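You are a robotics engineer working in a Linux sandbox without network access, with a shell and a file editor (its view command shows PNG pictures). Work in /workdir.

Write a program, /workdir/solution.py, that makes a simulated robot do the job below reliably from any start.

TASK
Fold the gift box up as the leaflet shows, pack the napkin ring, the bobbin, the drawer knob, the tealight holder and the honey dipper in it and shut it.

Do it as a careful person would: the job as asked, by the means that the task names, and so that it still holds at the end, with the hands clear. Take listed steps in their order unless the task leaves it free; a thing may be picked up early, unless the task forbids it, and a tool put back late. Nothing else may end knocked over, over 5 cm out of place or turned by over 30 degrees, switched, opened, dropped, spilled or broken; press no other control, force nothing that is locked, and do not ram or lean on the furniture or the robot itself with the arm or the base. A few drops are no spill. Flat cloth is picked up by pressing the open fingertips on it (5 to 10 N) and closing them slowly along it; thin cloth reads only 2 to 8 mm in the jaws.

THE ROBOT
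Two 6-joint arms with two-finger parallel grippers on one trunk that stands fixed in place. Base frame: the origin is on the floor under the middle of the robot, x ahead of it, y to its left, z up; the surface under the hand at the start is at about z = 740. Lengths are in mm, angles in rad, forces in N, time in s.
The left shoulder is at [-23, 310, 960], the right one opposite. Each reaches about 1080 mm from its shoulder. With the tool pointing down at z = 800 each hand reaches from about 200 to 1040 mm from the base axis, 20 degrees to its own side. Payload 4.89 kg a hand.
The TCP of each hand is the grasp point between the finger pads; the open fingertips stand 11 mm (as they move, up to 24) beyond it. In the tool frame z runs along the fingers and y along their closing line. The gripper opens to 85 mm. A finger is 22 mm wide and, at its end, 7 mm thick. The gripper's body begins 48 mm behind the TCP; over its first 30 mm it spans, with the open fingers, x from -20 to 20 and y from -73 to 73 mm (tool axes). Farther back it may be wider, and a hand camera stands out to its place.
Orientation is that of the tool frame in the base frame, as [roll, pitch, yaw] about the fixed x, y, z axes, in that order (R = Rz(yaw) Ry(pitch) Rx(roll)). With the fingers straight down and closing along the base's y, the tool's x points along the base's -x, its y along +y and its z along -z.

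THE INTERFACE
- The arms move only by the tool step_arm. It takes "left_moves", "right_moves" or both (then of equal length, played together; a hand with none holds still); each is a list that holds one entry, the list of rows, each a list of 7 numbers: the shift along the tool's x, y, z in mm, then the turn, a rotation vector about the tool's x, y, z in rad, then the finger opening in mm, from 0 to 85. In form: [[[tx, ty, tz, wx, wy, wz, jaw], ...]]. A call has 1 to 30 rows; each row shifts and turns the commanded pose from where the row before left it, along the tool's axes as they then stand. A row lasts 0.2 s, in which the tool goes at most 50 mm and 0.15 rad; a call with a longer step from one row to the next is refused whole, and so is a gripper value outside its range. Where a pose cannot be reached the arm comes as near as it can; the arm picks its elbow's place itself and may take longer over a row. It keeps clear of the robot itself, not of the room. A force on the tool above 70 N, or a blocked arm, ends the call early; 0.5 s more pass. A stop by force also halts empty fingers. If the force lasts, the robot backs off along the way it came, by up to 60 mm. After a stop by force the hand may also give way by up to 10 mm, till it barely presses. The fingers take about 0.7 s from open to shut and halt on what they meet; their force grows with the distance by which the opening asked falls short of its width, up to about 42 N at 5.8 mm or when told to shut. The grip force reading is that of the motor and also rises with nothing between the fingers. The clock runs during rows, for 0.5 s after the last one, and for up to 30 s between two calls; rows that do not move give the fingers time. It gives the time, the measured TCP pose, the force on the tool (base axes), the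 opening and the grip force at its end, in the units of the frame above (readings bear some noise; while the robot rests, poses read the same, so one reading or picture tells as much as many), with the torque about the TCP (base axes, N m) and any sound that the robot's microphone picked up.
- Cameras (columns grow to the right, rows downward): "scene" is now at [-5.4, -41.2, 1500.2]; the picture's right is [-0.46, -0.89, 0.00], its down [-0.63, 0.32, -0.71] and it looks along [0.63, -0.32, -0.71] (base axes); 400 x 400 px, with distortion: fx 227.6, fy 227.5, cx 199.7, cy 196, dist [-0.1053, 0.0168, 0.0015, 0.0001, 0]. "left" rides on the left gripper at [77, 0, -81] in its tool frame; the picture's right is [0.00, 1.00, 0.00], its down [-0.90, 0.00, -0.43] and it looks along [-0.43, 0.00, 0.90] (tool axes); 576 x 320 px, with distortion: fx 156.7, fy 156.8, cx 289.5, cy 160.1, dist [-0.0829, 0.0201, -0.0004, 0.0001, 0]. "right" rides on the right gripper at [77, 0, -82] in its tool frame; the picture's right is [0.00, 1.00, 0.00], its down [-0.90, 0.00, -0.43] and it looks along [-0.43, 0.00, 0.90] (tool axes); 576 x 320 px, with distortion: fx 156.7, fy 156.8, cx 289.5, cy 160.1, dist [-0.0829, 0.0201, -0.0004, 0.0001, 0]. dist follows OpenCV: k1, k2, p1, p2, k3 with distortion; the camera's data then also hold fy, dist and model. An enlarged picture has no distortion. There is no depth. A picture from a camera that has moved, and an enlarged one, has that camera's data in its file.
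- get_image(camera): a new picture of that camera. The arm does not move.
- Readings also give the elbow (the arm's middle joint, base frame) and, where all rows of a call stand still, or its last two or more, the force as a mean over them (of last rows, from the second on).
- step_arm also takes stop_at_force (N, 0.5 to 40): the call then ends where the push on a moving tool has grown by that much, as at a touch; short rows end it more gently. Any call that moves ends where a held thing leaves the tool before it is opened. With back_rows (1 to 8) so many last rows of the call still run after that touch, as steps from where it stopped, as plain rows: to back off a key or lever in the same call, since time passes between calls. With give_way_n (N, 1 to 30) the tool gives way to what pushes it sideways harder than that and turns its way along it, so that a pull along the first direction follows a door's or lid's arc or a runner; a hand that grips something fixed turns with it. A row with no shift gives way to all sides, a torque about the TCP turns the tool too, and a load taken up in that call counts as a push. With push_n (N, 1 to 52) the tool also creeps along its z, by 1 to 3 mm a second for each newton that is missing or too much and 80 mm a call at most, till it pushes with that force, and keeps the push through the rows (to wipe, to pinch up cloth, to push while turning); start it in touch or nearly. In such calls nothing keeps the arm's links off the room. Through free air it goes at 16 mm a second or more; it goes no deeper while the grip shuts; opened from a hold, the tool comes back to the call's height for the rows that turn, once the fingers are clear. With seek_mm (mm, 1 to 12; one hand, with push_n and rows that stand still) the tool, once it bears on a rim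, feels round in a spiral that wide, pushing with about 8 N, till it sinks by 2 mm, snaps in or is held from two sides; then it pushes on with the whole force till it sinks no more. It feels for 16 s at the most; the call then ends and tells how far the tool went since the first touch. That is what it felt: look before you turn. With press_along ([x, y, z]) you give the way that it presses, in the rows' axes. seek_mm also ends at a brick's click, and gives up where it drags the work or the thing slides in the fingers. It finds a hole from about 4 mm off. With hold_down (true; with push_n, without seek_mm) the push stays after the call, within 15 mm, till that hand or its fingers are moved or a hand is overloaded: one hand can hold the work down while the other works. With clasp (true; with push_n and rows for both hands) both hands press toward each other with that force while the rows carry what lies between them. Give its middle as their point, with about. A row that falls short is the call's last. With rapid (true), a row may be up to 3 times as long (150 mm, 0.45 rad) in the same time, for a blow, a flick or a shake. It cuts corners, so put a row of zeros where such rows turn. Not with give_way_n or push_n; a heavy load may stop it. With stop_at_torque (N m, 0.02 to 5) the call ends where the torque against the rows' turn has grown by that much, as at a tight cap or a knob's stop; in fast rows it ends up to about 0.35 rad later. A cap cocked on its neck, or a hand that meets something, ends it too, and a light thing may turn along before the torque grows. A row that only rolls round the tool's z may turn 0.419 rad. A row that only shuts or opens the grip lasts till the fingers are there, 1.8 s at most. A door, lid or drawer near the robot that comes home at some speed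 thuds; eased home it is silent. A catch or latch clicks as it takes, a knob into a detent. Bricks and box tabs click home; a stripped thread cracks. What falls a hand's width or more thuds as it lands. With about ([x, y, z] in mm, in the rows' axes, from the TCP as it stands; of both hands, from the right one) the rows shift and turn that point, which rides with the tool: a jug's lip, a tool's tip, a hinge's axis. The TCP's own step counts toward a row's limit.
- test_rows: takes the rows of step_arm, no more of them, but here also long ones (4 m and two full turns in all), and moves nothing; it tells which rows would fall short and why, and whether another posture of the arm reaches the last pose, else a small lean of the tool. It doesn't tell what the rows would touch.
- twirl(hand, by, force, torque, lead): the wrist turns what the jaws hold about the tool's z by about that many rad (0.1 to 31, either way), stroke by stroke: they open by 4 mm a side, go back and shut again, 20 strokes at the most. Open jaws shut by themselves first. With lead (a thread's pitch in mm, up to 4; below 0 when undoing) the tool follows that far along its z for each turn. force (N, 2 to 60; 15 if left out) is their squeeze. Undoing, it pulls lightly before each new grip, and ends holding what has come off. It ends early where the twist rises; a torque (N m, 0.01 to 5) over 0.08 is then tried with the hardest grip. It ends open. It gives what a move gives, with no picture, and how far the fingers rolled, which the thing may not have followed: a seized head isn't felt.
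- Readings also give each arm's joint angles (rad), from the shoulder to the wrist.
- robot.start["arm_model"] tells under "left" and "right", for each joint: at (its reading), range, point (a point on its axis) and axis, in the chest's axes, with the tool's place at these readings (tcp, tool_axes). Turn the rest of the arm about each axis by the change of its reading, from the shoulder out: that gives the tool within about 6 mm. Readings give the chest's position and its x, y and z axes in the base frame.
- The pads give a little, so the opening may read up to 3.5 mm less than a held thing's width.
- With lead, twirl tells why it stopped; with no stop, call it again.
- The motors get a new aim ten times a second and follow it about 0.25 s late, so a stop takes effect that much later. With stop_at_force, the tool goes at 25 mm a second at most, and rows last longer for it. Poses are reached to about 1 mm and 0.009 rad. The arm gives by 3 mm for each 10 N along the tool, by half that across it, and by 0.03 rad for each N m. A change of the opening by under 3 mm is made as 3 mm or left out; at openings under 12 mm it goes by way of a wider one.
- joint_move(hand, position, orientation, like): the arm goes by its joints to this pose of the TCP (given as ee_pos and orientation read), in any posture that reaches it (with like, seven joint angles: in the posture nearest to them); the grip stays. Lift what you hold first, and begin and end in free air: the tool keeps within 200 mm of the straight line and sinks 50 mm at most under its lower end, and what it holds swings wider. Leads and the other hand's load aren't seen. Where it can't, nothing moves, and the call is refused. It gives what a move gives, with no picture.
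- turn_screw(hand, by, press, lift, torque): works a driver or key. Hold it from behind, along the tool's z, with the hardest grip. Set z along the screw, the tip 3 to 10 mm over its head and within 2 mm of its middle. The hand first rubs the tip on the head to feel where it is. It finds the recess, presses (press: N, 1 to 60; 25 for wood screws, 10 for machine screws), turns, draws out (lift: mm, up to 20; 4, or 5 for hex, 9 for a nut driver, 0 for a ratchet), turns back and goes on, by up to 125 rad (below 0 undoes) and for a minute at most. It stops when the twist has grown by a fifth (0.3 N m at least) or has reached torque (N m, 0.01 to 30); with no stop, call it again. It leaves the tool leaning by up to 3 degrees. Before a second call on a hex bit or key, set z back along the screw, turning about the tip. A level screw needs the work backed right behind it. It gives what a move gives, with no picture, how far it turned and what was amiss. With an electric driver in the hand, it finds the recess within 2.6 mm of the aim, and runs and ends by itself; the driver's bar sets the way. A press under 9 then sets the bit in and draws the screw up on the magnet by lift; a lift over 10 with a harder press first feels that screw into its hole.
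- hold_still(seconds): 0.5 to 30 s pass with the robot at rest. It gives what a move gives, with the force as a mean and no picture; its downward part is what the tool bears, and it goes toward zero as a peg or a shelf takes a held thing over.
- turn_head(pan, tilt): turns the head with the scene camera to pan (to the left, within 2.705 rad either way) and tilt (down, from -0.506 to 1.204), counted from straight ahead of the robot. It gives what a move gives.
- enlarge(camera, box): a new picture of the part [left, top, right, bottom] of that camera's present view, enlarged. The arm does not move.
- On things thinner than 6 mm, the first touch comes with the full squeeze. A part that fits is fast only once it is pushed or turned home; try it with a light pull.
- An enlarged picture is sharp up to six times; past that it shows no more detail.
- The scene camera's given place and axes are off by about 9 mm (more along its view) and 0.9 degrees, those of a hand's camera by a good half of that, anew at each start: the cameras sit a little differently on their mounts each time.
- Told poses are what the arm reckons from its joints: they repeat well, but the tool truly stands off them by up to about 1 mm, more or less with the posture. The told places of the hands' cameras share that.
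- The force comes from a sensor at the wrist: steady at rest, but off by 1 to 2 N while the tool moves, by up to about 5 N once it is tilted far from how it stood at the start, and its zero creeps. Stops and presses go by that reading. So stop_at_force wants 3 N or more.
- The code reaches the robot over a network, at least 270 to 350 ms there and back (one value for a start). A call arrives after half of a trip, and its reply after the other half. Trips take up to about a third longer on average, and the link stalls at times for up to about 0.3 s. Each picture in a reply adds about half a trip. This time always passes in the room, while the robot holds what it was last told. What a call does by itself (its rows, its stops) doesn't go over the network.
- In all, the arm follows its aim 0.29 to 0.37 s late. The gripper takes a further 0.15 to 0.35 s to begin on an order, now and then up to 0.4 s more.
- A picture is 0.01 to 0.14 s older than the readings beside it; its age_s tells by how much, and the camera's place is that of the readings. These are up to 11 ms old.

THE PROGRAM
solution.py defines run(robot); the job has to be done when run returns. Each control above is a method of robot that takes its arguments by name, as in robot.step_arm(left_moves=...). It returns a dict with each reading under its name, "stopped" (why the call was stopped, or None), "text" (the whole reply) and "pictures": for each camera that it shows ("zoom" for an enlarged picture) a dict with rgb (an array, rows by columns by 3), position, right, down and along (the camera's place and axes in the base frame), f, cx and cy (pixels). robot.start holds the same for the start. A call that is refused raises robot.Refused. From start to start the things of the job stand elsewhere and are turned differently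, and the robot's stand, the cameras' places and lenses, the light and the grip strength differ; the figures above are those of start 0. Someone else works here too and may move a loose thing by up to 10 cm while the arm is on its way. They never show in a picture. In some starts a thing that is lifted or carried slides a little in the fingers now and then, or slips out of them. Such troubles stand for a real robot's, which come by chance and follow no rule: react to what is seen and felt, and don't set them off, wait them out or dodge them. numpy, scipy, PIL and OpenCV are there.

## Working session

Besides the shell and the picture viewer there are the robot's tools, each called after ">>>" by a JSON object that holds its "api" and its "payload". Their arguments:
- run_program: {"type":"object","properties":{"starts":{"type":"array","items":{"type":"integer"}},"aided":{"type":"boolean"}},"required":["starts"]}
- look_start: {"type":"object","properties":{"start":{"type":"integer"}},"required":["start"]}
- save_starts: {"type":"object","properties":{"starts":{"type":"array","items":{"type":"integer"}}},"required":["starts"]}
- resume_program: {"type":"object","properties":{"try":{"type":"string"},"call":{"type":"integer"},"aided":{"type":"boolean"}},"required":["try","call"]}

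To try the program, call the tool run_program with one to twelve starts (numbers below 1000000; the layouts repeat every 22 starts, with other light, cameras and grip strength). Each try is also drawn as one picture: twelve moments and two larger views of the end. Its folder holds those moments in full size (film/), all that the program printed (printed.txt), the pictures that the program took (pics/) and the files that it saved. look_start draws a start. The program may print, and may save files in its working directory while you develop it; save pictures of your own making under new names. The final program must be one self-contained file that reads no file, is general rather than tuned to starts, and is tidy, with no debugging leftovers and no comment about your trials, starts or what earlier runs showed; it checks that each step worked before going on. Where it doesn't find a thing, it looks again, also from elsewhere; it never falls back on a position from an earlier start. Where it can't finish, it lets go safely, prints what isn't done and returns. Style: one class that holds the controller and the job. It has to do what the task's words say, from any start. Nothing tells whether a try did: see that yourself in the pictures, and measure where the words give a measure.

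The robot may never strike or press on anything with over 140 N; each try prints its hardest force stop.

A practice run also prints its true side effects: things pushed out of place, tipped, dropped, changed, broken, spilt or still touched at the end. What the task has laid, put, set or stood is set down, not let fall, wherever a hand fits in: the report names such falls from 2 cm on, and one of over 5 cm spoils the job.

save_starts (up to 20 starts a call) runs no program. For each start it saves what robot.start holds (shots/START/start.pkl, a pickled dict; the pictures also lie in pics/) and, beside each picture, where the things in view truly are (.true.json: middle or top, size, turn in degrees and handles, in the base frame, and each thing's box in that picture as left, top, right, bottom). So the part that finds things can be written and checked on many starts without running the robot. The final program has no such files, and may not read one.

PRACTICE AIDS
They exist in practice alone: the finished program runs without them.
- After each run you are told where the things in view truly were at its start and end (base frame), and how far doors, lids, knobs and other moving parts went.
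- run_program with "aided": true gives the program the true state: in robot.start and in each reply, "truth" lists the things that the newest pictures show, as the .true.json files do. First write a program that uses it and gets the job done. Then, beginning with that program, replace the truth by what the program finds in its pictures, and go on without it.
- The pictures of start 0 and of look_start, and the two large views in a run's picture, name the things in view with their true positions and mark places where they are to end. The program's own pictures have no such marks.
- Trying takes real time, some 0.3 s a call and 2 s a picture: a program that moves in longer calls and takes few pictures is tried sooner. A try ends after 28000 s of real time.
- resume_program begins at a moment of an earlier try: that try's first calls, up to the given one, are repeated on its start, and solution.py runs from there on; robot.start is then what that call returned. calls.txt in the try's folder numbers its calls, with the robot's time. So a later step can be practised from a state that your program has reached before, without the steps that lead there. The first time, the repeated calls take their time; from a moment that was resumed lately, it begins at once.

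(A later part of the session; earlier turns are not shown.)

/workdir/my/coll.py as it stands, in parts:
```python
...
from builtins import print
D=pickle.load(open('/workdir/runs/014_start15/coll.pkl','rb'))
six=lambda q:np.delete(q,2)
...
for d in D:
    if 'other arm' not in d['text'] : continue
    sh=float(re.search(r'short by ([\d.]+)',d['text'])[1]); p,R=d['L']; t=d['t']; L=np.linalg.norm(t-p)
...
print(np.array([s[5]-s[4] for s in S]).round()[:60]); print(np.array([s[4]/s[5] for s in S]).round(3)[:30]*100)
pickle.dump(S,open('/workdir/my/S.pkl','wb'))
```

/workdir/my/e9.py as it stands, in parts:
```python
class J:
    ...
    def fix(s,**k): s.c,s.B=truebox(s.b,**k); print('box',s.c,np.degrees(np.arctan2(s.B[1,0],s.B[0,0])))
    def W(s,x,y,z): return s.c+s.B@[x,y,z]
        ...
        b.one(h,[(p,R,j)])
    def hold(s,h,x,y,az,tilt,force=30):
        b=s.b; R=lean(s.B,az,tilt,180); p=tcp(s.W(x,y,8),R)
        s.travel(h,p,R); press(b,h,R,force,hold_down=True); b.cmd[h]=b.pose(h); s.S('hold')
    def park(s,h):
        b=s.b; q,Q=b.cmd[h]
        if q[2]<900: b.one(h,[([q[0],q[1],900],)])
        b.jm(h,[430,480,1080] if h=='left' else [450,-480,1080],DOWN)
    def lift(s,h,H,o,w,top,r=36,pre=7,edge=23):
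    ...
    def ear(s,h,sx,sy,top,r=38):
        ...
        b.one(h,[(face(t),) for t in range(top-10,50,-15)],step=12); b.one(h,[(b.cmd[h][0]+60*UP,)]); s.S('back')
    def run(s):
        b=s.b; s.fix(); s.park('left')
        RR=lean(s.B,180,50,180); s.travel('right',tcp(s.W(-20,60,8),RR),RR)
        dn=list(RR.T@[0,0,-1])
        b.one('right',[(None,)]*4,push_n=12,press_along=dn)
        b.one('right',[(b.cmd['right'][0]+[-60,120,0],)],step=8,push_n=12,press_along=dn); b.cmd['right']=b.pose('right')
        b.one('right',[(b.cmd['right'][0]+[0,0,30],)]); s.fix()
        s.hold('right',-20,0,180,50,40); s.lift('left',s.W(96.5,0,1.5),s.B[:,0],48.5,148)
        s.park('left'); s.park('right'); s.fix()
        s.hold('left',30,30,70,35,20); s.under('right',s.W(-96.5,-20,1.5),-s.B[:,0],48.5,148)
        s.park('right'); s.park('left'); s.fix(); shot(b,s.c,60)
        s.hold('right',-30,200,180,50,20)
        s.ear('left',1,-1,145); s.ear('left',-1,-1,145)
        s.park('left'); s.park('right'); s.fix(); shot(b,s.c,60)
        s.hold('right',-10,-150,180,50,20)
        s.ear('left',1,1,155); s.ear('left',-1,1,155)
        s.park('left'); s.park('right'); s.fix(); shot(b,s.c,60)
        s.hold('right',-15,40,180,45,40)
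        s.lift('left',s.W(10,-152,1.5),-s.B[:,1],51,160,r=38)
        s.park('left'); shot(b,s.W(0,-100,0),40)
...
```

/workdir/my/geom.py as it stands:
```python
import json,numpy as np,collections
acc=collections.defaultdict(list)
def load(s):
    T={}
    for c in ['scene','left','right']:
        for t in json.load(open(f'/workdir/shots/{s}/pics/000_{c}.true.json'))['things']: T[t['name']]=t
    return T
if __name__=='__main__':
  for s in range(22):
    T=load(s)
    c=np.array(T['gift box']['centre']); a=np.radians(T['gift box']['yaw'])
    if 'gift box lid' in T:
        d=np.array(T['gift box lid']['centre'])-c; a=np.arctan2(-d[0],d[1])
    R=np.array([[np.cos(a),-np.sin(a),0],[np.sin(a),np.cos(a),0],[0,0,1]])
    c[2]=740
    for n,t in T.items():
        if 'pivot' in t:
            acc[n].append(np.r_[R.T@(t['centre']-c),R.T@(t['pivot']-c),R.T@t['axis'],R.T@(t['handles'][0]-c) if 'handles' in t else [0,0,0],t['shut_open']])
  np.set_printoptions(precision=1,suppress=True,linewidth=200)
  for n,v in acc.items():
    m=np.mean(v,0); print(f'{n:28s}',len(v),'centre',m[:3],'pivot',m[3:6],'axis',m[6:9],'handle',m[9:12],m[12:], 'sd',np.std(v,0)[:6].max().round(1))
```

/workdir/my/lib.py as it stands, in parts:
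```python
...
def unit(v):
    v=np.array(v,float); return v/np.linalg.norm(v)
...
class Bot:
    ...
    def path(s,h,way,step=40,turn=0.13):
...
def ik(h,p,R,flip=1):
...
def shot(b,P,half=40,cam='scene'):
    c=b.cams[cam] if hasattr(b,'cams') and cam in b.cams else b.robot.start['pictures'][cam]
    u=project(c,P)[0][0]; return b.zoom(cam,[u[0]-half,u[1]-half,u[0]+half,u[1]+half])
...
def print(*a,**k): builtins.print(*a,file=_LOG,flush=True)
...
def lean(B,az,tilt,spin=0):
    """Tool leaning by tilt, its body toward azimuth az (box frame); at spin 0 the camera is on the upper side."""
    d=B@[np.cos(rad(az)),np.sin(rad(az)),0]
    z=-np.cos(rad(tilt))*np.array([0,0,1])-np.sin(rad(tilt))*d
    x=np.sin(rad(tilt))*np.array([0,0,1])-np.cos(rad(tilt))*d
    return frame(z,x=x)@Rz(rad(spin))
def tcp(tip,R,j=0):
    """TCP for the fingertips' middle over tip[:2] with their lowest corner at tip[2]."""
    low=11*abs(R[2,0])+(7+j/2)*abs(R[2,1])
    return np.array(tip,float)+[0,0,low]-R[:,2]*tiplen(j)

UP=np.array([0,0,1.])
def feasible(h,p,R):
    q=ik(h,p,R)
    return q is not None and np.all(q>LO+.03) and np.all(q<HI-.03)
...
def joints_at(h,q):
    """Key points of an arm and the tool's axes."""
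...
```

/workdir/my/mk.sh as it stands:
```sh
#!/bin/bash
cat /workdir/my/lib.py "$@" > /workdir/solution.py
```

View /workdir/start0/pics/000_scene.png

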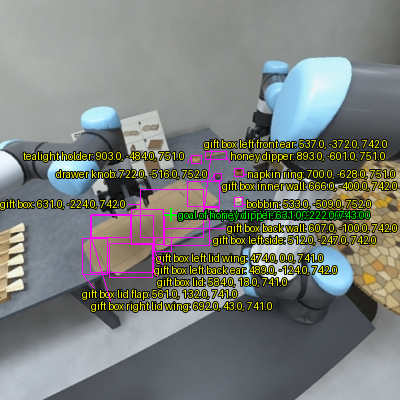

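View /workdir/my/map0.png

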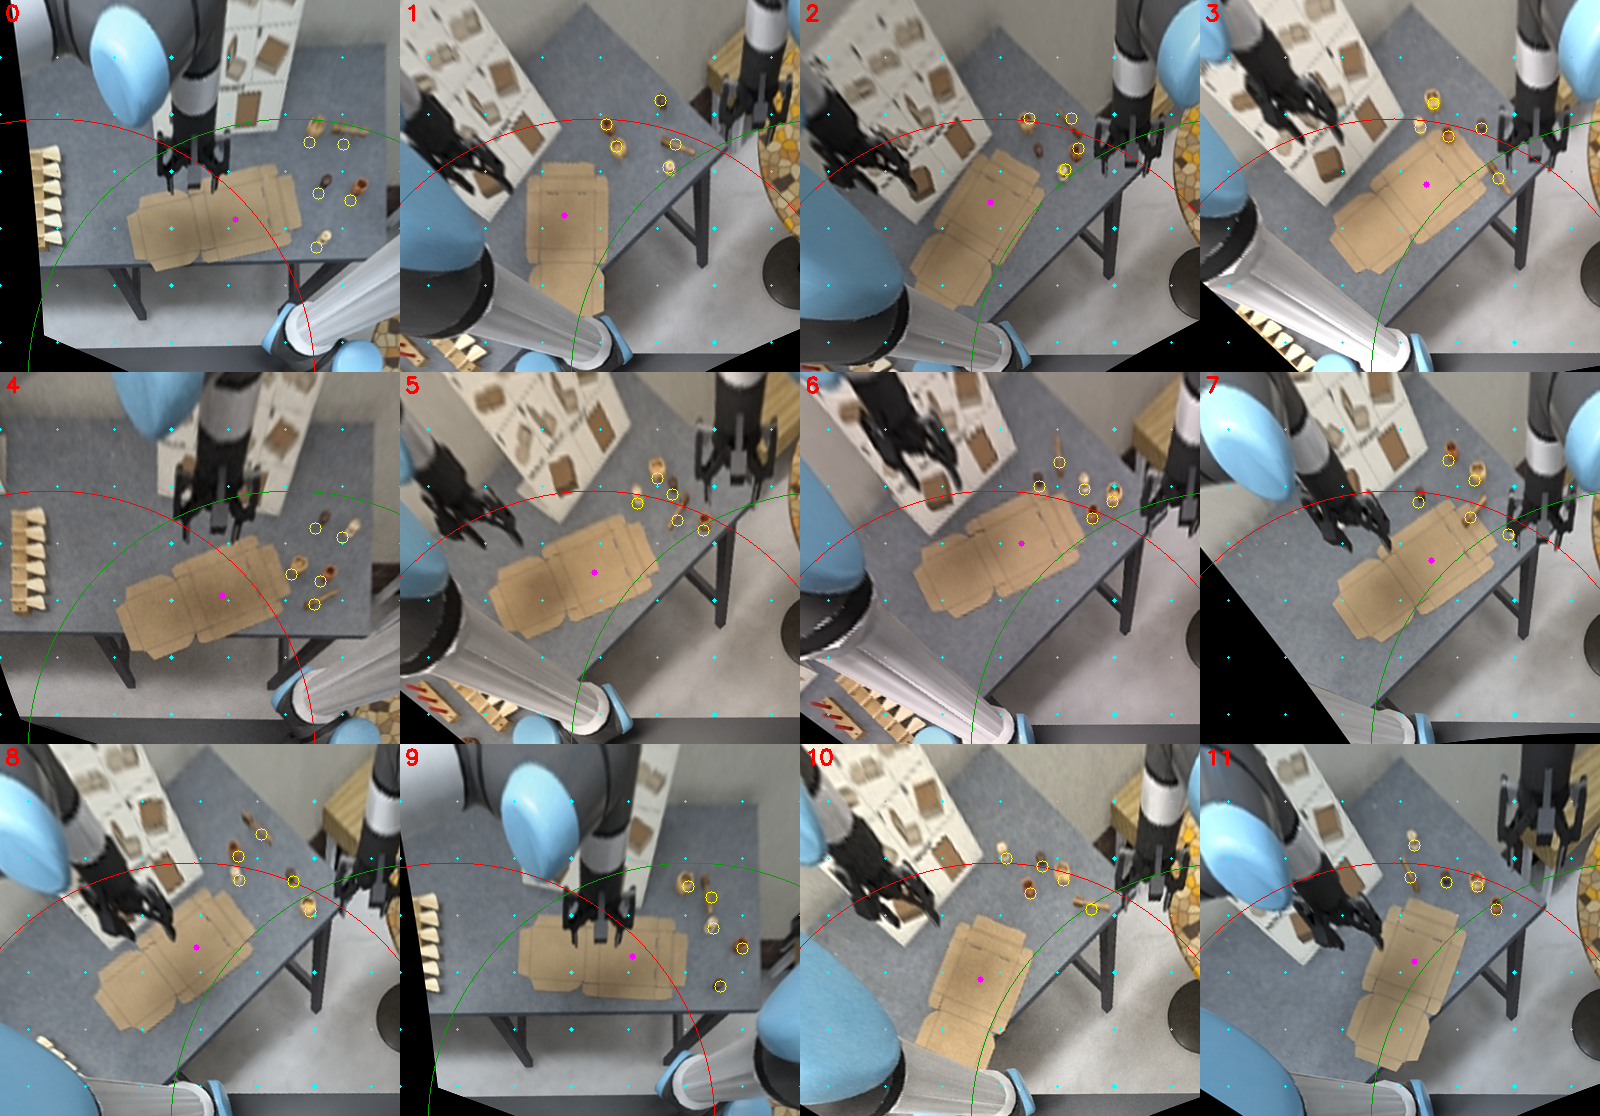

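View /workdir/my/map1.png

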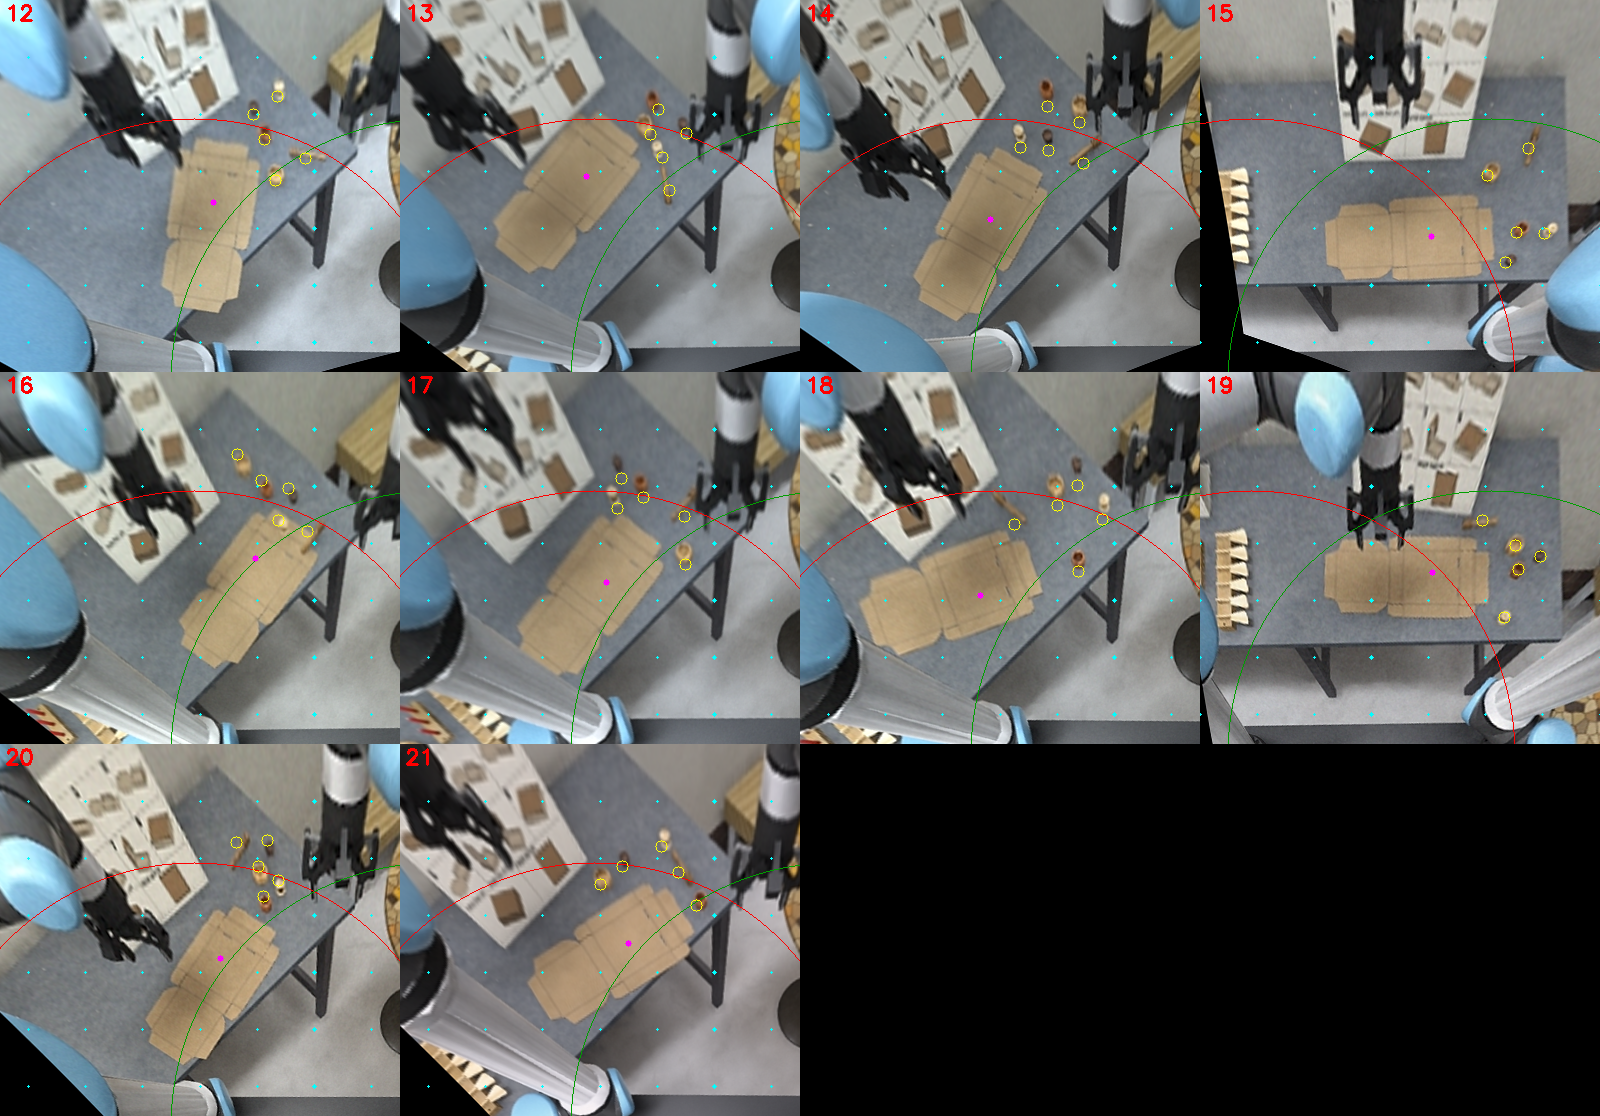

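```bash
cd /workdir; ls runs/024_start15 runs/024_start15/film runs/024_start15/pics; cat runs/024_start15/log.txt | cut -c1-250; nproc; free -g; cat my/maps.py
```

```text
runs/024_start15:
calls.txt
film
film.png
log.txt
pics
printed.txt
solution.py

runs/024_start15/film:
00_0s.png
01_6s.png
02_16s.png
03_29s.png
04_41s.png
05_54s.png
06_63s.png
07_75s.png
08_89s.png
09_98s.png
10_110s.png
11_122s.png

runs/024_start15/pics:
000_left.json
000_left.png
000_right.json
000_right.png
000_scene.json
000_scene.png
001_scene.json
001_scene.png
010_scene.json
010_scene.png
036_scene.json
036_scene.png
055_scene.json
055_scene.png
056_zoom.json
056_zoom.png
box [ 571.9 -210.   740. ] 2.1995497350567885
box [ 517.8 -108.2  740. ] -1.6910887963184802
hold L [-106.   585.2  340.3] F [ 0.2  1.2 -0.2] R [-38.6   0.1  26. ] F [ 0.5 -1.3 33.5] box [0.2 0.2 1. ] -2.0 0 {}
  stopped: stopped in row 5 (left hand): the force on the tool changed by as much
z0 -1.9999999999999774
push L [153.3   1.2  24.4] F [21.1 -2.   0.1] R [-39.5   0.2  25.7] F [-1.2 -0.9 41.7] box [-0.8  0.2  1. ] -2.0 0 {}
shift -0.7203889989239869 pre 9.682948751871827
t40 L [142.8   1.5  54.1] F [16.8  0.8  5.5] R [-40.    0.3  25.7] F [-2.2 -1.1 41.1] box [-0.8  0.2  1. ] -1.0 0 {'right side': 38.7}
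rest L [159.3  -0.4  25.9] F [0.1 0.7 0.5] R [-40.    0.3  25.7] F [-2.  -0.7 40.8] box [-0.8  0.2  1. ] -1.0 0 {'right side': 15.2}
t55 L [133.5   0.7  53.2] F [ 8.4 -1.4  3. ] R [-40.2   0.3  25.8] F [-2.1 -0.8 40.9] box [-0.8  0.2  1. ] -1.0 0 {'right side': 55.3}
top L [79.7  0.6 50.8] F [4.  1.7 8.4] R [-40.2   0.3  25.8] F [-1.7 -0.4 40.6] box [-0.8  1.2  1. ] -1.0 0 {'right back ear': -3.9, 'right side': 136.8, 'right front ear': -3.9}
back L [136.9   0.5 105.6] F [ 0.4  0.2 -0.6] R [-40.2   0.3  25.8] F [-2.4 -0.4 40.7] box [-0.8  1.2  1. ] -1.0 0 {'right side': 71.1}
box [ 518.  -107.3  740. ] -1.0
hold L [35.  42.9 28. ] F [-2.2  0.8 20.4] R [ -62.2 -373.7  339.9] F [0.4 0.4 0.1] box [-1.  -0.7  1. ] -1.0 0 {'right side': 71.1}
under L [35.1 42.9 28. ] F [-1.8  0.4 20.3] R [-159.9  -20.3   -1.7] F [ 0.8  1.2 -1.7] box [-1.  -0.7  1. ] -1.0 0 {'right side': 71.1}
top L [36.4 42.4 27.9] F [ 2.1 -1.  18.9] R [-90.4 -20.4  40.3] F [-7.3 -0.8  7.1] box [ 1.  -0.7  1. ] -1.0 0 {'left front ear': -8.7, 'left back ear': -8.7, 'left side': 139.6, 'right side': 71.1}
back L [36.5 42.4 27.9] F [ 1.7 -0.3 18.8] R [-148.6  -20.    94.9] F [ 1.2  1.3 -1.4] box [ 1.  -0.7  1. ] -1.0 0 {'left side': 73.2, 'right side': 71.1}
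box [ 519. -108.  740.] -1.0
hold L [-99.4 586.3 340.7] F [ 0.2 -0.1 -0.5] R [-48.2 199.5  26. ] F [ 0.2 -1.6 18.7] box [0. 0. 2.] -1.0 0 {'left side': 73.2, 'right side': 71.1}
top L [ 65.9 -78.   44.4] F [-0.7 -0.3 -0.3] R [-48.2 199.6  25.9] F [ 0.6 -1.7 21.1] box [0. 0. 2.] -1.0 0 {'left side': 73.2, 'right side': 67.8, 'right front ear': 138.7}
back L [  80.1 -129.   103.5] F [ 0.1  0.7 -0.3] R [-48.2 199.6  25.9] F [ 0.9 -1.6 20.7] box [0. 0. 2.] -1.0 0 {'left side': 73.2, 'right side': 67.0, 'right front ear': 72.1}
2
               total        used        free      shared  buff/cache   available
Mem:               3           0           3           0           0           3
Swap:              0           0           0
import sys; sys.path.insert(0,'/workdir/my')
from lib import *
from geom import load
L=[]
for s in range(22):
    d=pickle.load(open(f'/workdir/shots/{s}/start.pkl','rb'))['pictures']
    T=load(s); c=np.array(T['gift box']['centre'])
    # picture: up = +x, left = +y
    R=np.array([[0,-1,0],[-1,0,0],[0,0,-1.]]).T
    y0=-1100 if c[1]>0 else -600
    xr=(y0,y0+1400); yr=(-1400,-100); res=3.5
    ims=[ortho(d[k],np.array([0,0,740.]),R,xr,yr,res) for k in('scene','left')]
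    im=ims[0].copy()
    def px(p): return (int((-p[1]-xr[0])/res),int((-p[0]-yr[0])/res))
    for y,col in((420,(255,0,0)),(-420,(0,160,0))): cv2.circle(im,px((60,y)),int(926/res),col,1)
    for n,t in T.items():
        if not n.startswith('gift') : cv2.circle(im,px(t['centre']),6,(255,255,0),1)
    cv2.circle(im,px(c),3,(255,0,255),-1)
    for x in range(200,1400,200):
        for y in range(-800,1101,200): cv2.circle(im,px((x,y)),1 if y else 2,(0,255,255),-1)
    cv2.putText(im,str(s),(5,20),0,.7,(255,0,0),2)
    L.append(im[:,:,::-1])
L+=[L[0]*0]*2
for k in range(2): cv2.imwrite(f'/workdir/my/map{k}.png',np.vstack([np.hstack(L[12*k+4*i:12*k+4*i+4]) for i in range(3)]))
```

```bash
cd /workdir; tail -22 runs/024_start15/calls.txt | cut -c1-200; cat runs/024_start15/printed.txt | tail -12 | cut -c1-300; ls runs/*/pics/*zoom.png | head -30
```

```text
29 68.4 s step_arm
30 70.1 s step_arm
31 72.8 s joint_move
32 74.8 s step_arm
33 76.7 s step_arm
34 83.8 s step_arm
35 85.1 s step_arm
36 88.9 s step_arm
37 91.1 s step_arm
38 93.9 s joint_move
39 95.8 s step_arm
40 98.1 s joint_move
41 98.4 s get_image
42 98.9 s enlarge
43 102.7 s joint_move
44 104.5 s step_arm
45 106.2 s step_arm
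46 110.3 s joint_move
47 111.7 s step_arm
48 117.8 s step_arm
49 120.5 s step_arm
50 121.8 s step_arm
  File "solution.py", line 198, in travel
    b.jm(h,[p[0],p[1],max(p[2],z)],R)
    ~~~~^^^^^^^^^^^^^^^^^^^^^^^^^^^^^
  File "solution.py", line 68, in jm
    r=s.note(s.robot.joint_move(**a)); s.cmd[h]=(np.array(p,float),R); return r
             ~~~~~~~~~~~~~~~~~~^^^^^
           ~~~~~~~~~~~~^^
Refused: it found no way there; nothing moved
runs/003_start5/pics/001_zoom.png
runs/003_start5/pics/002_zoom.png
runs/003_start5/pics/003_zoom.png
runs/003_start5/pics/004_zoom.png
runs/003_start5/pics/005_zoom.png
runs/003_start5/pics/006_zoom.png
runs/004_start9/pics/004_zoom.png
runs/004_start9/pics/008_zoom.png
runs/004_start9/pics/011_zoom.png
runs/004_start9/pics/018_zoom.png
runs/004_start9/pics/020_zoom.png
runs/004_start9/pics/023_zoom.png
runs/004_start9/pics/025_zoom.png
runs/006_start9/pics/020_zoom.png
runs/006_start9/pics/043_zoom.png
runs/006_start9/pics/047_zoom.png
runs/007_start9/pics/019_zoom.png
runs/007_start9/pics/044_zoom.png
runs/008_start9/pics/019_zoom.png
runs/008_start9/pics/045_zoom.png
runs/009_start9/pics/017_zoom.png
runs/009_start9/pics/048_zoom.png
runs/010_start9/pics/011_zoom.png
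runs/010_start9/pics/062_zoom.png
runs/012_start9/pics/012_zoom.png
runs/012_start9/pics/063_zoom.png
runs/014_start15/pics/006_zoom.png
runs/014_start15/pics/007_zoom.png
runs/014_start15/pics/010_zoom.png
runs/014_start15/pics/012_zoom.png
```

View /workdir/runs/024_start15/pics/056_zoom.png

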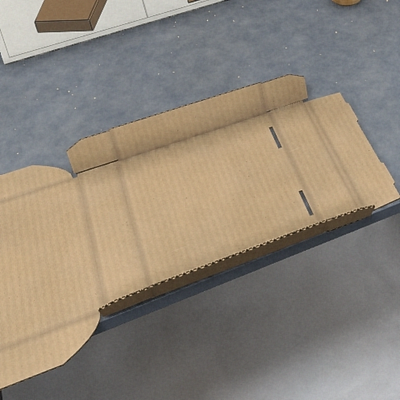

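```bash
cd /workdir/my; cat > fitc.py <<'EOF'
import sys,re; sys.path.insert(0,'/workdir/my')
from lib import *
from builtins import print
S=pickle.load(open('/workdir/my/S.pkl','rb'))
def segd(A,B,C,D):
    d1=B-A;d2=D-C;r=A-C
    a=(d1*d1).sum(-1)+1e-9;e=(d2*d2).sum(-1)+1e-9;f=(d2*r).sum(-1);c=(d1*r).sum(-1);b=(d1*d2).sum(-1)
    s=np.clip((b*f-c*e)/(a*e-b*b+1e-6),0,1); t=np.clip((b*s+f)/e,0,1); s=np.clip((b*t-c)/a,0,1)
    return np.linalg.norm(r+d1*s[...,None]-d2*t[...,None],axis=-1)
names=['sh','upj','up','elb','fore','w1','w2','w3','body','knuck','fing','cam','boxx']
def caps(h,q,j):
    K=joints_at(h,q); a=K['a'];n=K['n'];R=K['R'];T=K['T'];z=R[:,2]; d1=unit(K['E2']-K['S2']); d2=unit(K['F']-K['E'])
    t=lambda *v:T+R@v
    L=[(K['S']-100*UP,K['S']+20*UP,60),(K['S2']-100*a,K['S2']+20*a,60),(K['S2'],K['S2']+400*d1,50),(K['E']+20*a,K['E']+140*a,55),(K['E']+10*d2,K['F'],38),
       (K['F']-20*a,K['F']+120*a,40),(K['V']-10*n,K['V']+110*n,40),(K['W']-20*z,K['W']+80*z,40),(t(0,0,-142),t(0,0,-80),40),(t(0,-45,-62),t(0,45,-62),22),
       (t(0,-j/2,0),t(0,j/2,0),22),(t(80,0,-99),t(81,0,-99),27),(t(-40,0,-105),t(-41,0,-105),22)]
    return np.array([l[0] for l in L]),np.array([l[1] for l in L]),np.array([l[2] for l in L])
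if __name__=='__main__':
    import collections
    by=collections.defaultdict(list)
    for ql,qr,jl,jr,sh,L,fl in S:
        if ql is None: continue
        A,B,r=caps('left',ql,jl);C,D,s=caps('right',qr,jr)
        d=segd(A[:,None],B[:,None],C[None],D[None])-r[:,None]-s[None]
        i,k=np.unravel_index(d.argmin(),d.shape); by[tuple(sorted((names[i],names[k])))].append(d.min())
    for k,v in sorted(by.items()): print(k,len(v),np.sort(v).round()[:30])
    D=pickle.load(open('/workdir/runs/014_start15/coll.pkl','rb')); fr=[]
    for d in D:
        if 'other arm' in d['text'] or 'short' in d['text']: continue
        q=ik('left',d['t'],d['L'][1],np.sign(d['ql'][5]))
        if q is None: continue
        A,B,r=caps('left',q,d['jl']);C,E,s=caps('right',np.delete(d['qr'],2),d['jr'])
        fr.append((segd(A[:,None],B[:,None],C[None],E[None])-r[:,None]-s[None]).min())
    print(np.sort(fr).round())
    print(set(re.sub(r'[\d.]+','#',d['text'])[:200] for d in D))
EOF
python3 fitc.py
```

```text
('body', 'body') 40 [-75. -72. -71. -70. -68. -68. -67. -65. -64. -61. -60. -60. -59. -57. -57. -56. -56. -55. -53. -51. -49. -49. -48. -47. -44. -43. -42. -41. -41. -40.]
('body', 'boxx') 45 [-57. -56. -56. -55. -55. -54. -54. -52. -52. -51. -49. -48. -48. -48. -48. -48. -43. -43. -43. -41. -41. -39. -37. -36. -36. -35. -35. -35. -34. -33.]
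('body', 'cam') 39 [-52. -52. -51. -50. -49. -48. -48. -47. -47. -47. -47. -47. -46. -45. -45. -45. -42. -42. -41. -40. -39. -39. -39. -39. -38. -38. -35. -35. -34. -33.]
('body', 'fing') 1 [-46.]
('body', 'knuck') 83 [-61. -61. -59. -58. -58. -57. -56. -56. -56. -56. -54. -54. -54. -54. -53. -53. -52. -52. -52. -52. -51. -49. -48. -47. -47. -46. -46. -45. -45. -44.]
('boxx', 'boxx') 4 [-25. -23. -23.  -8.]
('boxx', 'cam') 1 [-23.]
('boxx', 'knuck') 4 [-37. -33. -33. -32.]
('boxx', 'w3') 3 [-43. -41. -27.]
('cam', 'cam') 1 [-15.]
('cam', 'knuck') 5 [-41. -29. -28. -24. -21.]
('cam', 'w3') 9 [-55. -49. -47. -45. -42. -30. -27. -20. -16.]
('fing', 'fing') 4 [-40. -40. -36. -20.]
('fing', 'knuck') 2 [-32. -22.]
('knuck', 'knuck') 12 [-44. -43. -37. -36. -32. -31. -30. -28. -25. -23. -23. -20.]
('knuck', 'w3') 1 [-24.]
('w2', 'w2') 7 [-9. -7. -6. -6. -5. -1. -0.]
('w2', 'w3') 2 [-6.  1.]
[-76. -72. -71. -71. -70. -68. -68. -67. -65. -61. -58. -57. -56. -56. -56. -56. -55. -55. -55. -54. -54. -54. -54. -54. -54. -52. -52. -52. -50. -50. -50. -50. -49. -48. -47. -47. -46. -46. -46.
 -45. -45. -45. -44. -44. -44. -43. -43. -42. -42. -42. -41. -41. -41. -41. -41. -41. -41. -40. -40. -40. -40. -39. -39. -39. -38. -38. -38. -37. -37. -37. -36. -35. -35. -34. -34. -34. -33. -33.
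 -32. -32. -32. -32. -32. -31. -31. -30. -30. -29. -28. -28. -27. -26. -26. -26. -25. -25. -24. -23. -23. -23. -23. -23. -23. -22. -21. -20. -20. -19. -18. -16. -15. -15. -13. -13. -13. -12. -12.
 -10.  -8.  -8.  -5.  -4.  -3.  -2.  -0.   0.   3.   3.   3.   4.   4.   4.   5.   6.   9.   9.  10.  11.  11.  12.  12.  13.  16.  16.  16.  22.  30.  30.  32.  32.  33.  33.  37.  71.]
{'left hand would fall short: row # (row #: the arm would meet the other arm; short by # mm and # rad; no clear posture reaches the last pose from here; it does with the tool turned by [-#, #, -#] rad a', 'left hand would fall short: row # (row #: joint # at its end (# is at the shoulder); short by # mm and # rad; no clear posture reaches the last pose from here; it does with the tool turned by [-#, -#,', 'left hand would fall short: row # (row #: the arm would meet the other arm; short by # mm and # rad; no clear posture reaches the last pose from here; it does with the tool turned by [-#, -#, -#] rad ', 'every row is in reach', 'left hand would fall short: row # (row #: the arm would meet the other arm; short by # mm and # rad; another posture of the arm reaches the last pose)', 'left hand would fall short: row # (row #: joint # at its end (# is at the shoulder); short by # mm and # rad; no clear posture reaches the last pose from here)', 'left hand would fall short: row # (row #: the arm would meet the other arm; short by # mm and # rad; no clear posture reaches the last pose from here; it does with the tool turned by [-#, -#, #] rad a', 'left hand would fall short: row # (row #: the arm would meet the other arm; short by # mm and # rad; no clear posture reaches the last pose from here)', 'left hand would fall short: row # (row #: the arm would meet the other arm; short by # mm and # rad; no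 clear posture reaches the last pose from here; it does with the tool turned by [-#, #, #] rad ab', 'left hand would fall short: row # (row #: joint # at its end (# is at the shoulder); short by # mm and # rad; another posture of the arm reaches the last pose)', 'left hand would fall short: row # (row #: the arm would meet the other arm; short by # mm and # rad; no clear posture reaches the last pose from here; it does with the tool turned by [#, -#, #] rad ab', 'left hand would fall short: row # (row #: joint # at its end (# is at the shoulder); short by # mm and # rad; no clear posture reaches the last pose from here; it does with the tool turned by [#, -#, ', 'left hand would fall short: row # (row #: the arm would meet the other arm; short by # mm and # rad; no clear posture reaches the last pose from here; it does with the tool turned by [#, #, -#] rad ab', 'left hand would fall short: row # (row #: joint # at its end (# is at the shoulder); short by # mm and # rad; no clear posture reaches the last pose from here; it does with the tool turned by [-#, #, '}
```

View /workdir/runs/024_start15/film.png

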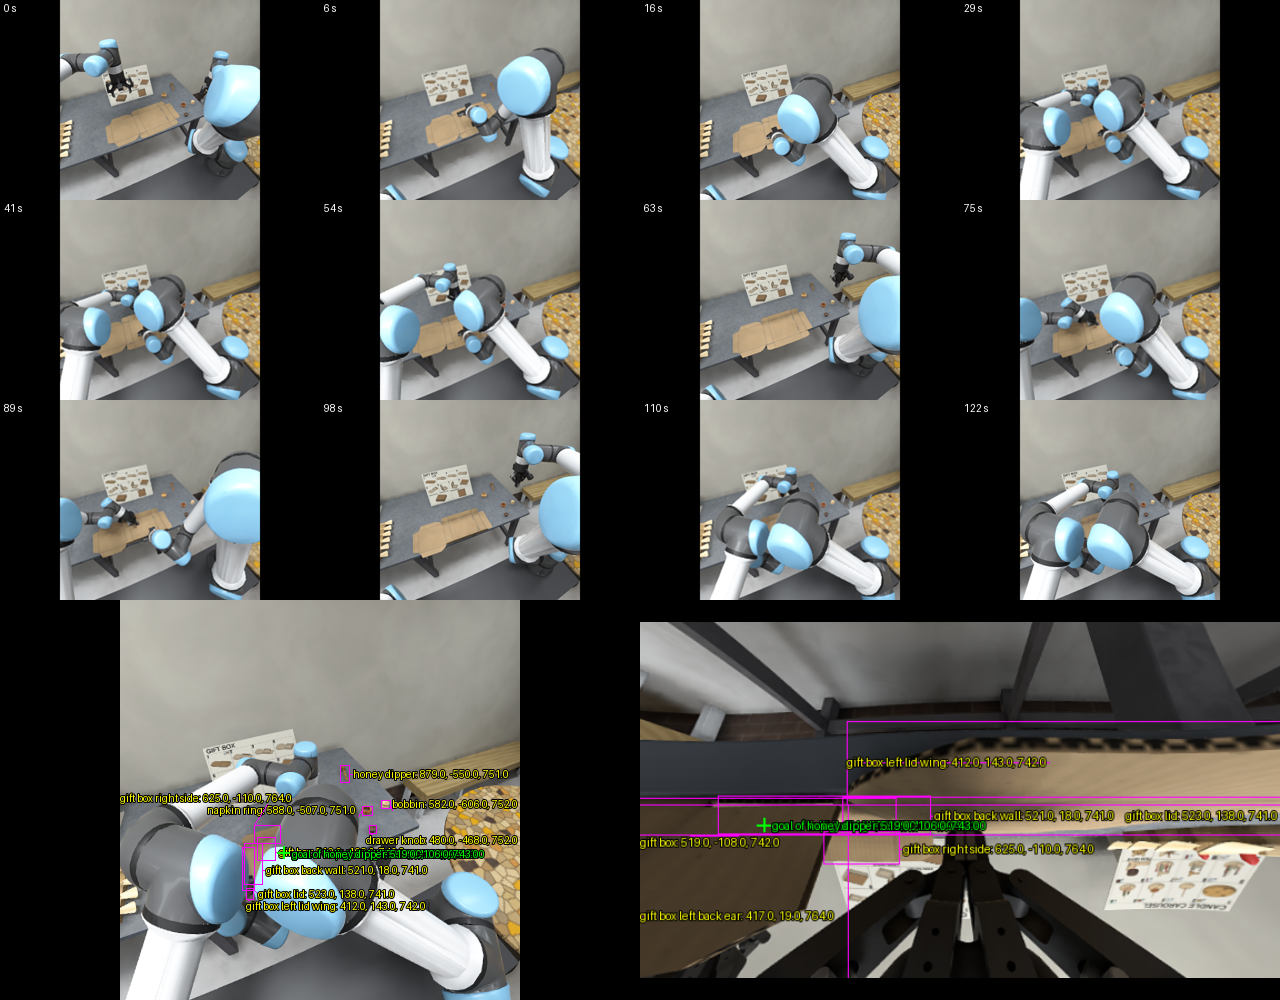

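```bash
cd /workdir; python3 - <<'EOF'
import json
for s in (15,1):
  seen=set()
  for c in ['scene','left','right']:
    d=json.load(open(f'shots/{s}/pics/000_{c}.true.json'))
    for t in d['things']:
        if t['name'] in seen: continue
        seen.add(t['name'])
        if not t['name'].startswith('gift box ') or 'inside' in t['name'] or 'lid' ==t['name'][-3:]: print(s,t)
  print({k:v for k,v in d.items() if k!='things'})
EOF
```

```text
15 {'name': 'gift box', 'centre': [572.0, -210.0, 741.0], 'size': [193.0, 203.0, 3.0], 'yaw': 2.0, 'tilt': 0, 'foot_top_z': [740.0, 743.0], 'box': [156, 212, 220, 263]}
15 {'name': 'napkin ring', 'centre': [588.0, -507.0, 751.0], 'size': [44.0, 44.0, 22.0], 'yaw': -19.0, 'tilt': 0, 'foot_top_z': [740.0, 762.0], 'box': [242, 206, 252, 215]}
15 {'name': 'gift box inside', 'top': [572.0, -208.0, 743.0], 'size': [166.0, 166.0], 'yaw': 2.0}
15 {'name': 'bobbin', 'centre': [582.0, -606.0, 752.0], 'size': [33.0, 33.0, 25.0], 'yaw': -6.0, 'tilt': 0, 'foot_top_z': [740.0, 765.0], 'box': [261, 200, 270, 208]}
15 {'name': 'drawer knob', 'centre': [480.0, -468.0, 752.0], 'size': [34.0, 33.0, 25.0], 'yaw': -158.0, 'tilt': 0, 'foot_top_z': [740.0, 765.0], 'box': [249, 225, 257, 233]}
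15 {'name': 'tealight holder', 'centre': [787.0, -406.0, 751.0], 'size': [55.0, 55.0, 23.0], 'yaw': -83.0, 'tilt': 0, 'foot_top_z': [740.0, 763.0], 'box': [203, 185, 213, 195]}
15 {'name': 'honey dipper', 'centre': [879.0, -550.0, 751.0], 'size': [123.0, 23.0, 23.0], 'yaw': -16.0, 'tilt': 0, 'foot_top_z': [740.0, 763.0], 'box': [221, 165, 229, 182]}
15 {'name': 'gift box lid', 'centre': [563.0, 36.0, 741.0], 'moves': 'turns', 'axis': [1.0, 0.04, 0.0], 'pivot': [566.0, -61.0, 741.0], 'now': 0.0, 'shut_open': [90.0, 0.0], 'box': [100, 231, 160, 289]}
{'time_s': 0.0}
1 {'name': 'gift box', 'centre': [645.0, 525.0, 742.0], 'size': [193.0, 203.0, 3.0], 'yaw': 90.0, 'tilt': 0, 'foot_top_z': [740.0, 743.0], 'box': [144, 200, 201, 239]}
1 {'name': 'napkin ring', 'centre': [965.0, 378.0, 751.0], 'size': [44.0, 44.0, 22.0], 'yaw': -121.0, 'tilt': 0, 'foot_top_z': [740.0, 762.0], 'box': [222, 185, 231, 193]}
1 {'name': 'gift box inside', 'top': [643.0, 525.0, 743.0], 'size': [166.0, 166.0], 'yaw': 90.0}
1 {'name': 'bobbin', 'centre': [815.0, 161.0, 752.0], 'size': [33.0, 33.0, 25.0], 'yaw': 18.0, 'tilt': 0, 'foot_top_z': [740.0, 765.0], 'box': [252, 214, 260, 223]}
1 {'name': 'drawer knob', 'centre': [1050.0, 190.0, 752.0], 'size': [34.0, 33.0, 25.0], 'yaw': 20.0, 'tilt': 0, 'foot_top_z': [740.0, 765.0], 'box': [260, 187, 267, 193]}
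1 {'name': 'tealight holder', 'centre': [887.0, 342.0, 751.0], 'size': [55.0, 55.0, 23.0], 'yaw': -85.0, 'tilt': 0, 'foot_top_z': [740.0, 763.0], 'box': [222, 195, 232, 204]}
1 {'name': 'honey dipper', 'centre': [896.0, 135.0, 751.0], 'size': [123.0, 23.0, 23.0], 'yaw': 70.0, 'tilt': 0, 'foot_top_z': [740.0, 763.0], 'box': [254, 203, 277, 218]}
1 {'name': 'gift box lid', 'centre': [398.0, 527.0, 741.0], 'moves': 'turns', 'axis': [0.01, 1.0, 0.0], 'pivot': [495.0, 526.0, 741.0], 'now': 0.1, 'shut_open': [90.0, 0.0], 'box': [124, 231, 172, 283]}
{'time_s': 0.0}
```

```bash
cd /workdir/my; python3 - <<'EOF'
s=open('e9.py').read()
s=s[:s.index('    def run(s):')]
s=s.replace("""    def hold(s,h,x,y,az,tilt,force=30):
        b=s.b; R=lean(s.B,az,tilt,180); p=tcp(s.W(x,y,8),R)
""","""    def hold(s,h,x,y,az,tilt,force=30,z=3,spins=(0,25,-25,45,-45,90,-90,180)):
        b=s.b
        for sp in spins:
            R=lean(s.B,az,tilt,sp); p=tcp(s.W(x,y,z+5),R)
            if feasible(h,p,R) and feasible(h,p+UP*150,R) and abs(ik(h,p,R)[5])<2.9: break
        print('spin',sp)
""")
open('j.py','w').write(s)
EOF
cat > e10.py <<'EOF'
def run(robot):
    s=J(robot); b=s.b
    s.park('left'); s.park('right'); s.fix()
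    s.hold('left',0,60,90,35,25)
    s.ear('right',-1,-1,150)
    s.park('right'); s.park('left'); s.fix(); shot(b,s.c,50)
    s.hold('right',0,-40,270,35,25)
    s.ear('left',1,1,155); s.ear('left',-1,1,155)
    s.park('left'); s.park('right'); s.fix(); shot(b,s.c,50)
    s.hold('left',0,40,90,35,40)
    s.lift('right',s.W(0,-152,1.5),-s.B[:,1],51,160,r=38)
    s.park('right'); s.fix(); shot(b,s.W(0,-100,0),35)
EOF
./mk.sh j.py e10.py
```

```text
(no output)
```

>>> {"api": "resume_program", "payload": {"try": "024_start15", "call": 50, "aided": true}}

```text
start 15: the program ran to its end; ended at 255 s after 55 calls; force stops 0; side effects: gift box is still touched; picture: runs/025_start15/film.png
truly, at the start (base frame, mm): gift box middle [572.0, -210.0, 741.0], turned 2.0 degrees; napkin ring middle [588.0, -507.0, 751.0], turned -19.0 degrees; gift box inside top [572.0, -208.0, 743.0], turned 2.0 degrees; bobbin middle [582.0, -606.0, 752.0], turned -6.0 degrees; drawer knob middle [480.0, -468.0, 752.0], turned -158.0 degrees; tealight holder middle [787.0, -406.0, 751.0], turned -83.0 degrees; honey dipper middle [879.0, -550.0, 751.0], turned -16.0 degrees; gift box left front ear middle [457.0, -342.0, 741.0], turned to -0.0 degrees (shut 90.0, open 0.0); gift box back wall middle [567.0, -84.0, 741.0], turned to -0.0 degrees (shut 90.0, open 0.0); gift box lid middle [563.0, 36.0, 741.0], turned to 0.0 degrees (shut 90.0, open 0.0); gift box inner wall middle [579.0, -390.0, 741.0], turned to 0.0 degrees (shut 90.0, open 0.0); gift box left lid wing middle [452.0, 35.0, 741.0], turned to 0.0 degrees (shut 90.0, open 0.0); gift box left back ear middle [447.0, -90.0, 741.0], turned to 0.0 degrees (shut 90.0, open 0.0); gift box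 right lid wing middle [673.0, 44.0, 741.0], turned to 0.0 degrees (shut 90.0, open 0.0); gift box right back ear middle [688.0, -80.0, 741.0], turned to 0.0 degrees (shut 90.0, open 0.0); gift box wall top middle [578.0, -363.0, 741.0], turned to 0.0 degrees (shut 90.0, open 0.0)
truly, at the end (base frame, mm): gift box middle [522.0, -107.0, 741.0], turned -1.0 degrees; napkin ring middle [588.0, -507.0, 751.0], turned -19.0 degrees; gift box inside top [522.0, -105.0, 743.0], turned -1.0 degrees; bobbin middle [582.0, -606.0, 752.0], turned -6.0 degrees; drawer knob middle [480.0, -468.0, 752.0], turned -158.0 degrees; tealight holder middle [787.0, -406.0, 751.0], turned -83.0 degrees; honey dipper middle [879.0, -550.0, 751.0], turned -16.0 degrees; gift box back wall middle [525.0, 19.0, 741.0], turned to 0.0 degrees (shut 90.0, open 0.0); gift box left back ear middle [443.0, 1.0, 774.0], turned to 74.6 degrees (shut 90.0, open 0.0); gift box right back ear middle [613.0, -3.0, 776.0], turned to 74.0 degrees (shut 90.0, open 0.0); gift box left side middle [417.0, -104.0, 764.0], turned to 67.8 degrees (shut 90.0, open 0.0); gift box right side middle [632.0, -109.0, 761.0], turned to 55.3 degrees (shut 90.0, open 0.0); gift box left front ear middle [440.0, -212.0, 774.0], turned to 72.9 degrees (shut 90.0, open 0.0); gift box front wall middle [519.0, -232.0, 741.0], turned to -0.0 degrees (shut 90.0, open 0.0); gift box right front ear middle [607.0, -217.0, 777.0], turned to 69.8 degrees (shut 90.0, open 0.0); gift box lid middle [528.0, 140.0, 741.0], turned to -0.0 degrees (shut 90.0, open 0.0)
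truly, parts that move: gift box left front ear turns from 90 (shut) to 0 (open) degrees: -0 at the start, -8.7 to 141.6 on the way, 72.9 at the end; gift box back wall turns from 90 (shut) to 0 (open) degrees: -0 at the start, -0 to -0 on the way, 0 at the end; gift box lid turns from 90 (shut) to 0 (open) degrees: 0 at the start, 0 to 0 on the way, -0 at the end; gift box inner wall turns from 90 (shut) to 0 (open) degrees: 0 at the start, 0 to 152 on the way, 79.4 at the end; gift box left lid wing turns from 90 (shut) to 0 (open) degrees: 0 at the start, 0 to 0.1 on the way, 0.1 at the end; gift box left back ear turns from 90 (shut) to 0 (open) degrees: 0 at the start, -8.7 to 144.7 on the way, 74.6 at the end; gift box right lid wing turns from 90 (shut) to 0 (open) degrees: 0 at the start, 0 to 0.1 on the way, 0.1 at the end; gift box right back ear turns from 90 (shut) to 0 (open) degrees: 0 at the start, -3.9 to 143.1 on the way, 74 at the end
```

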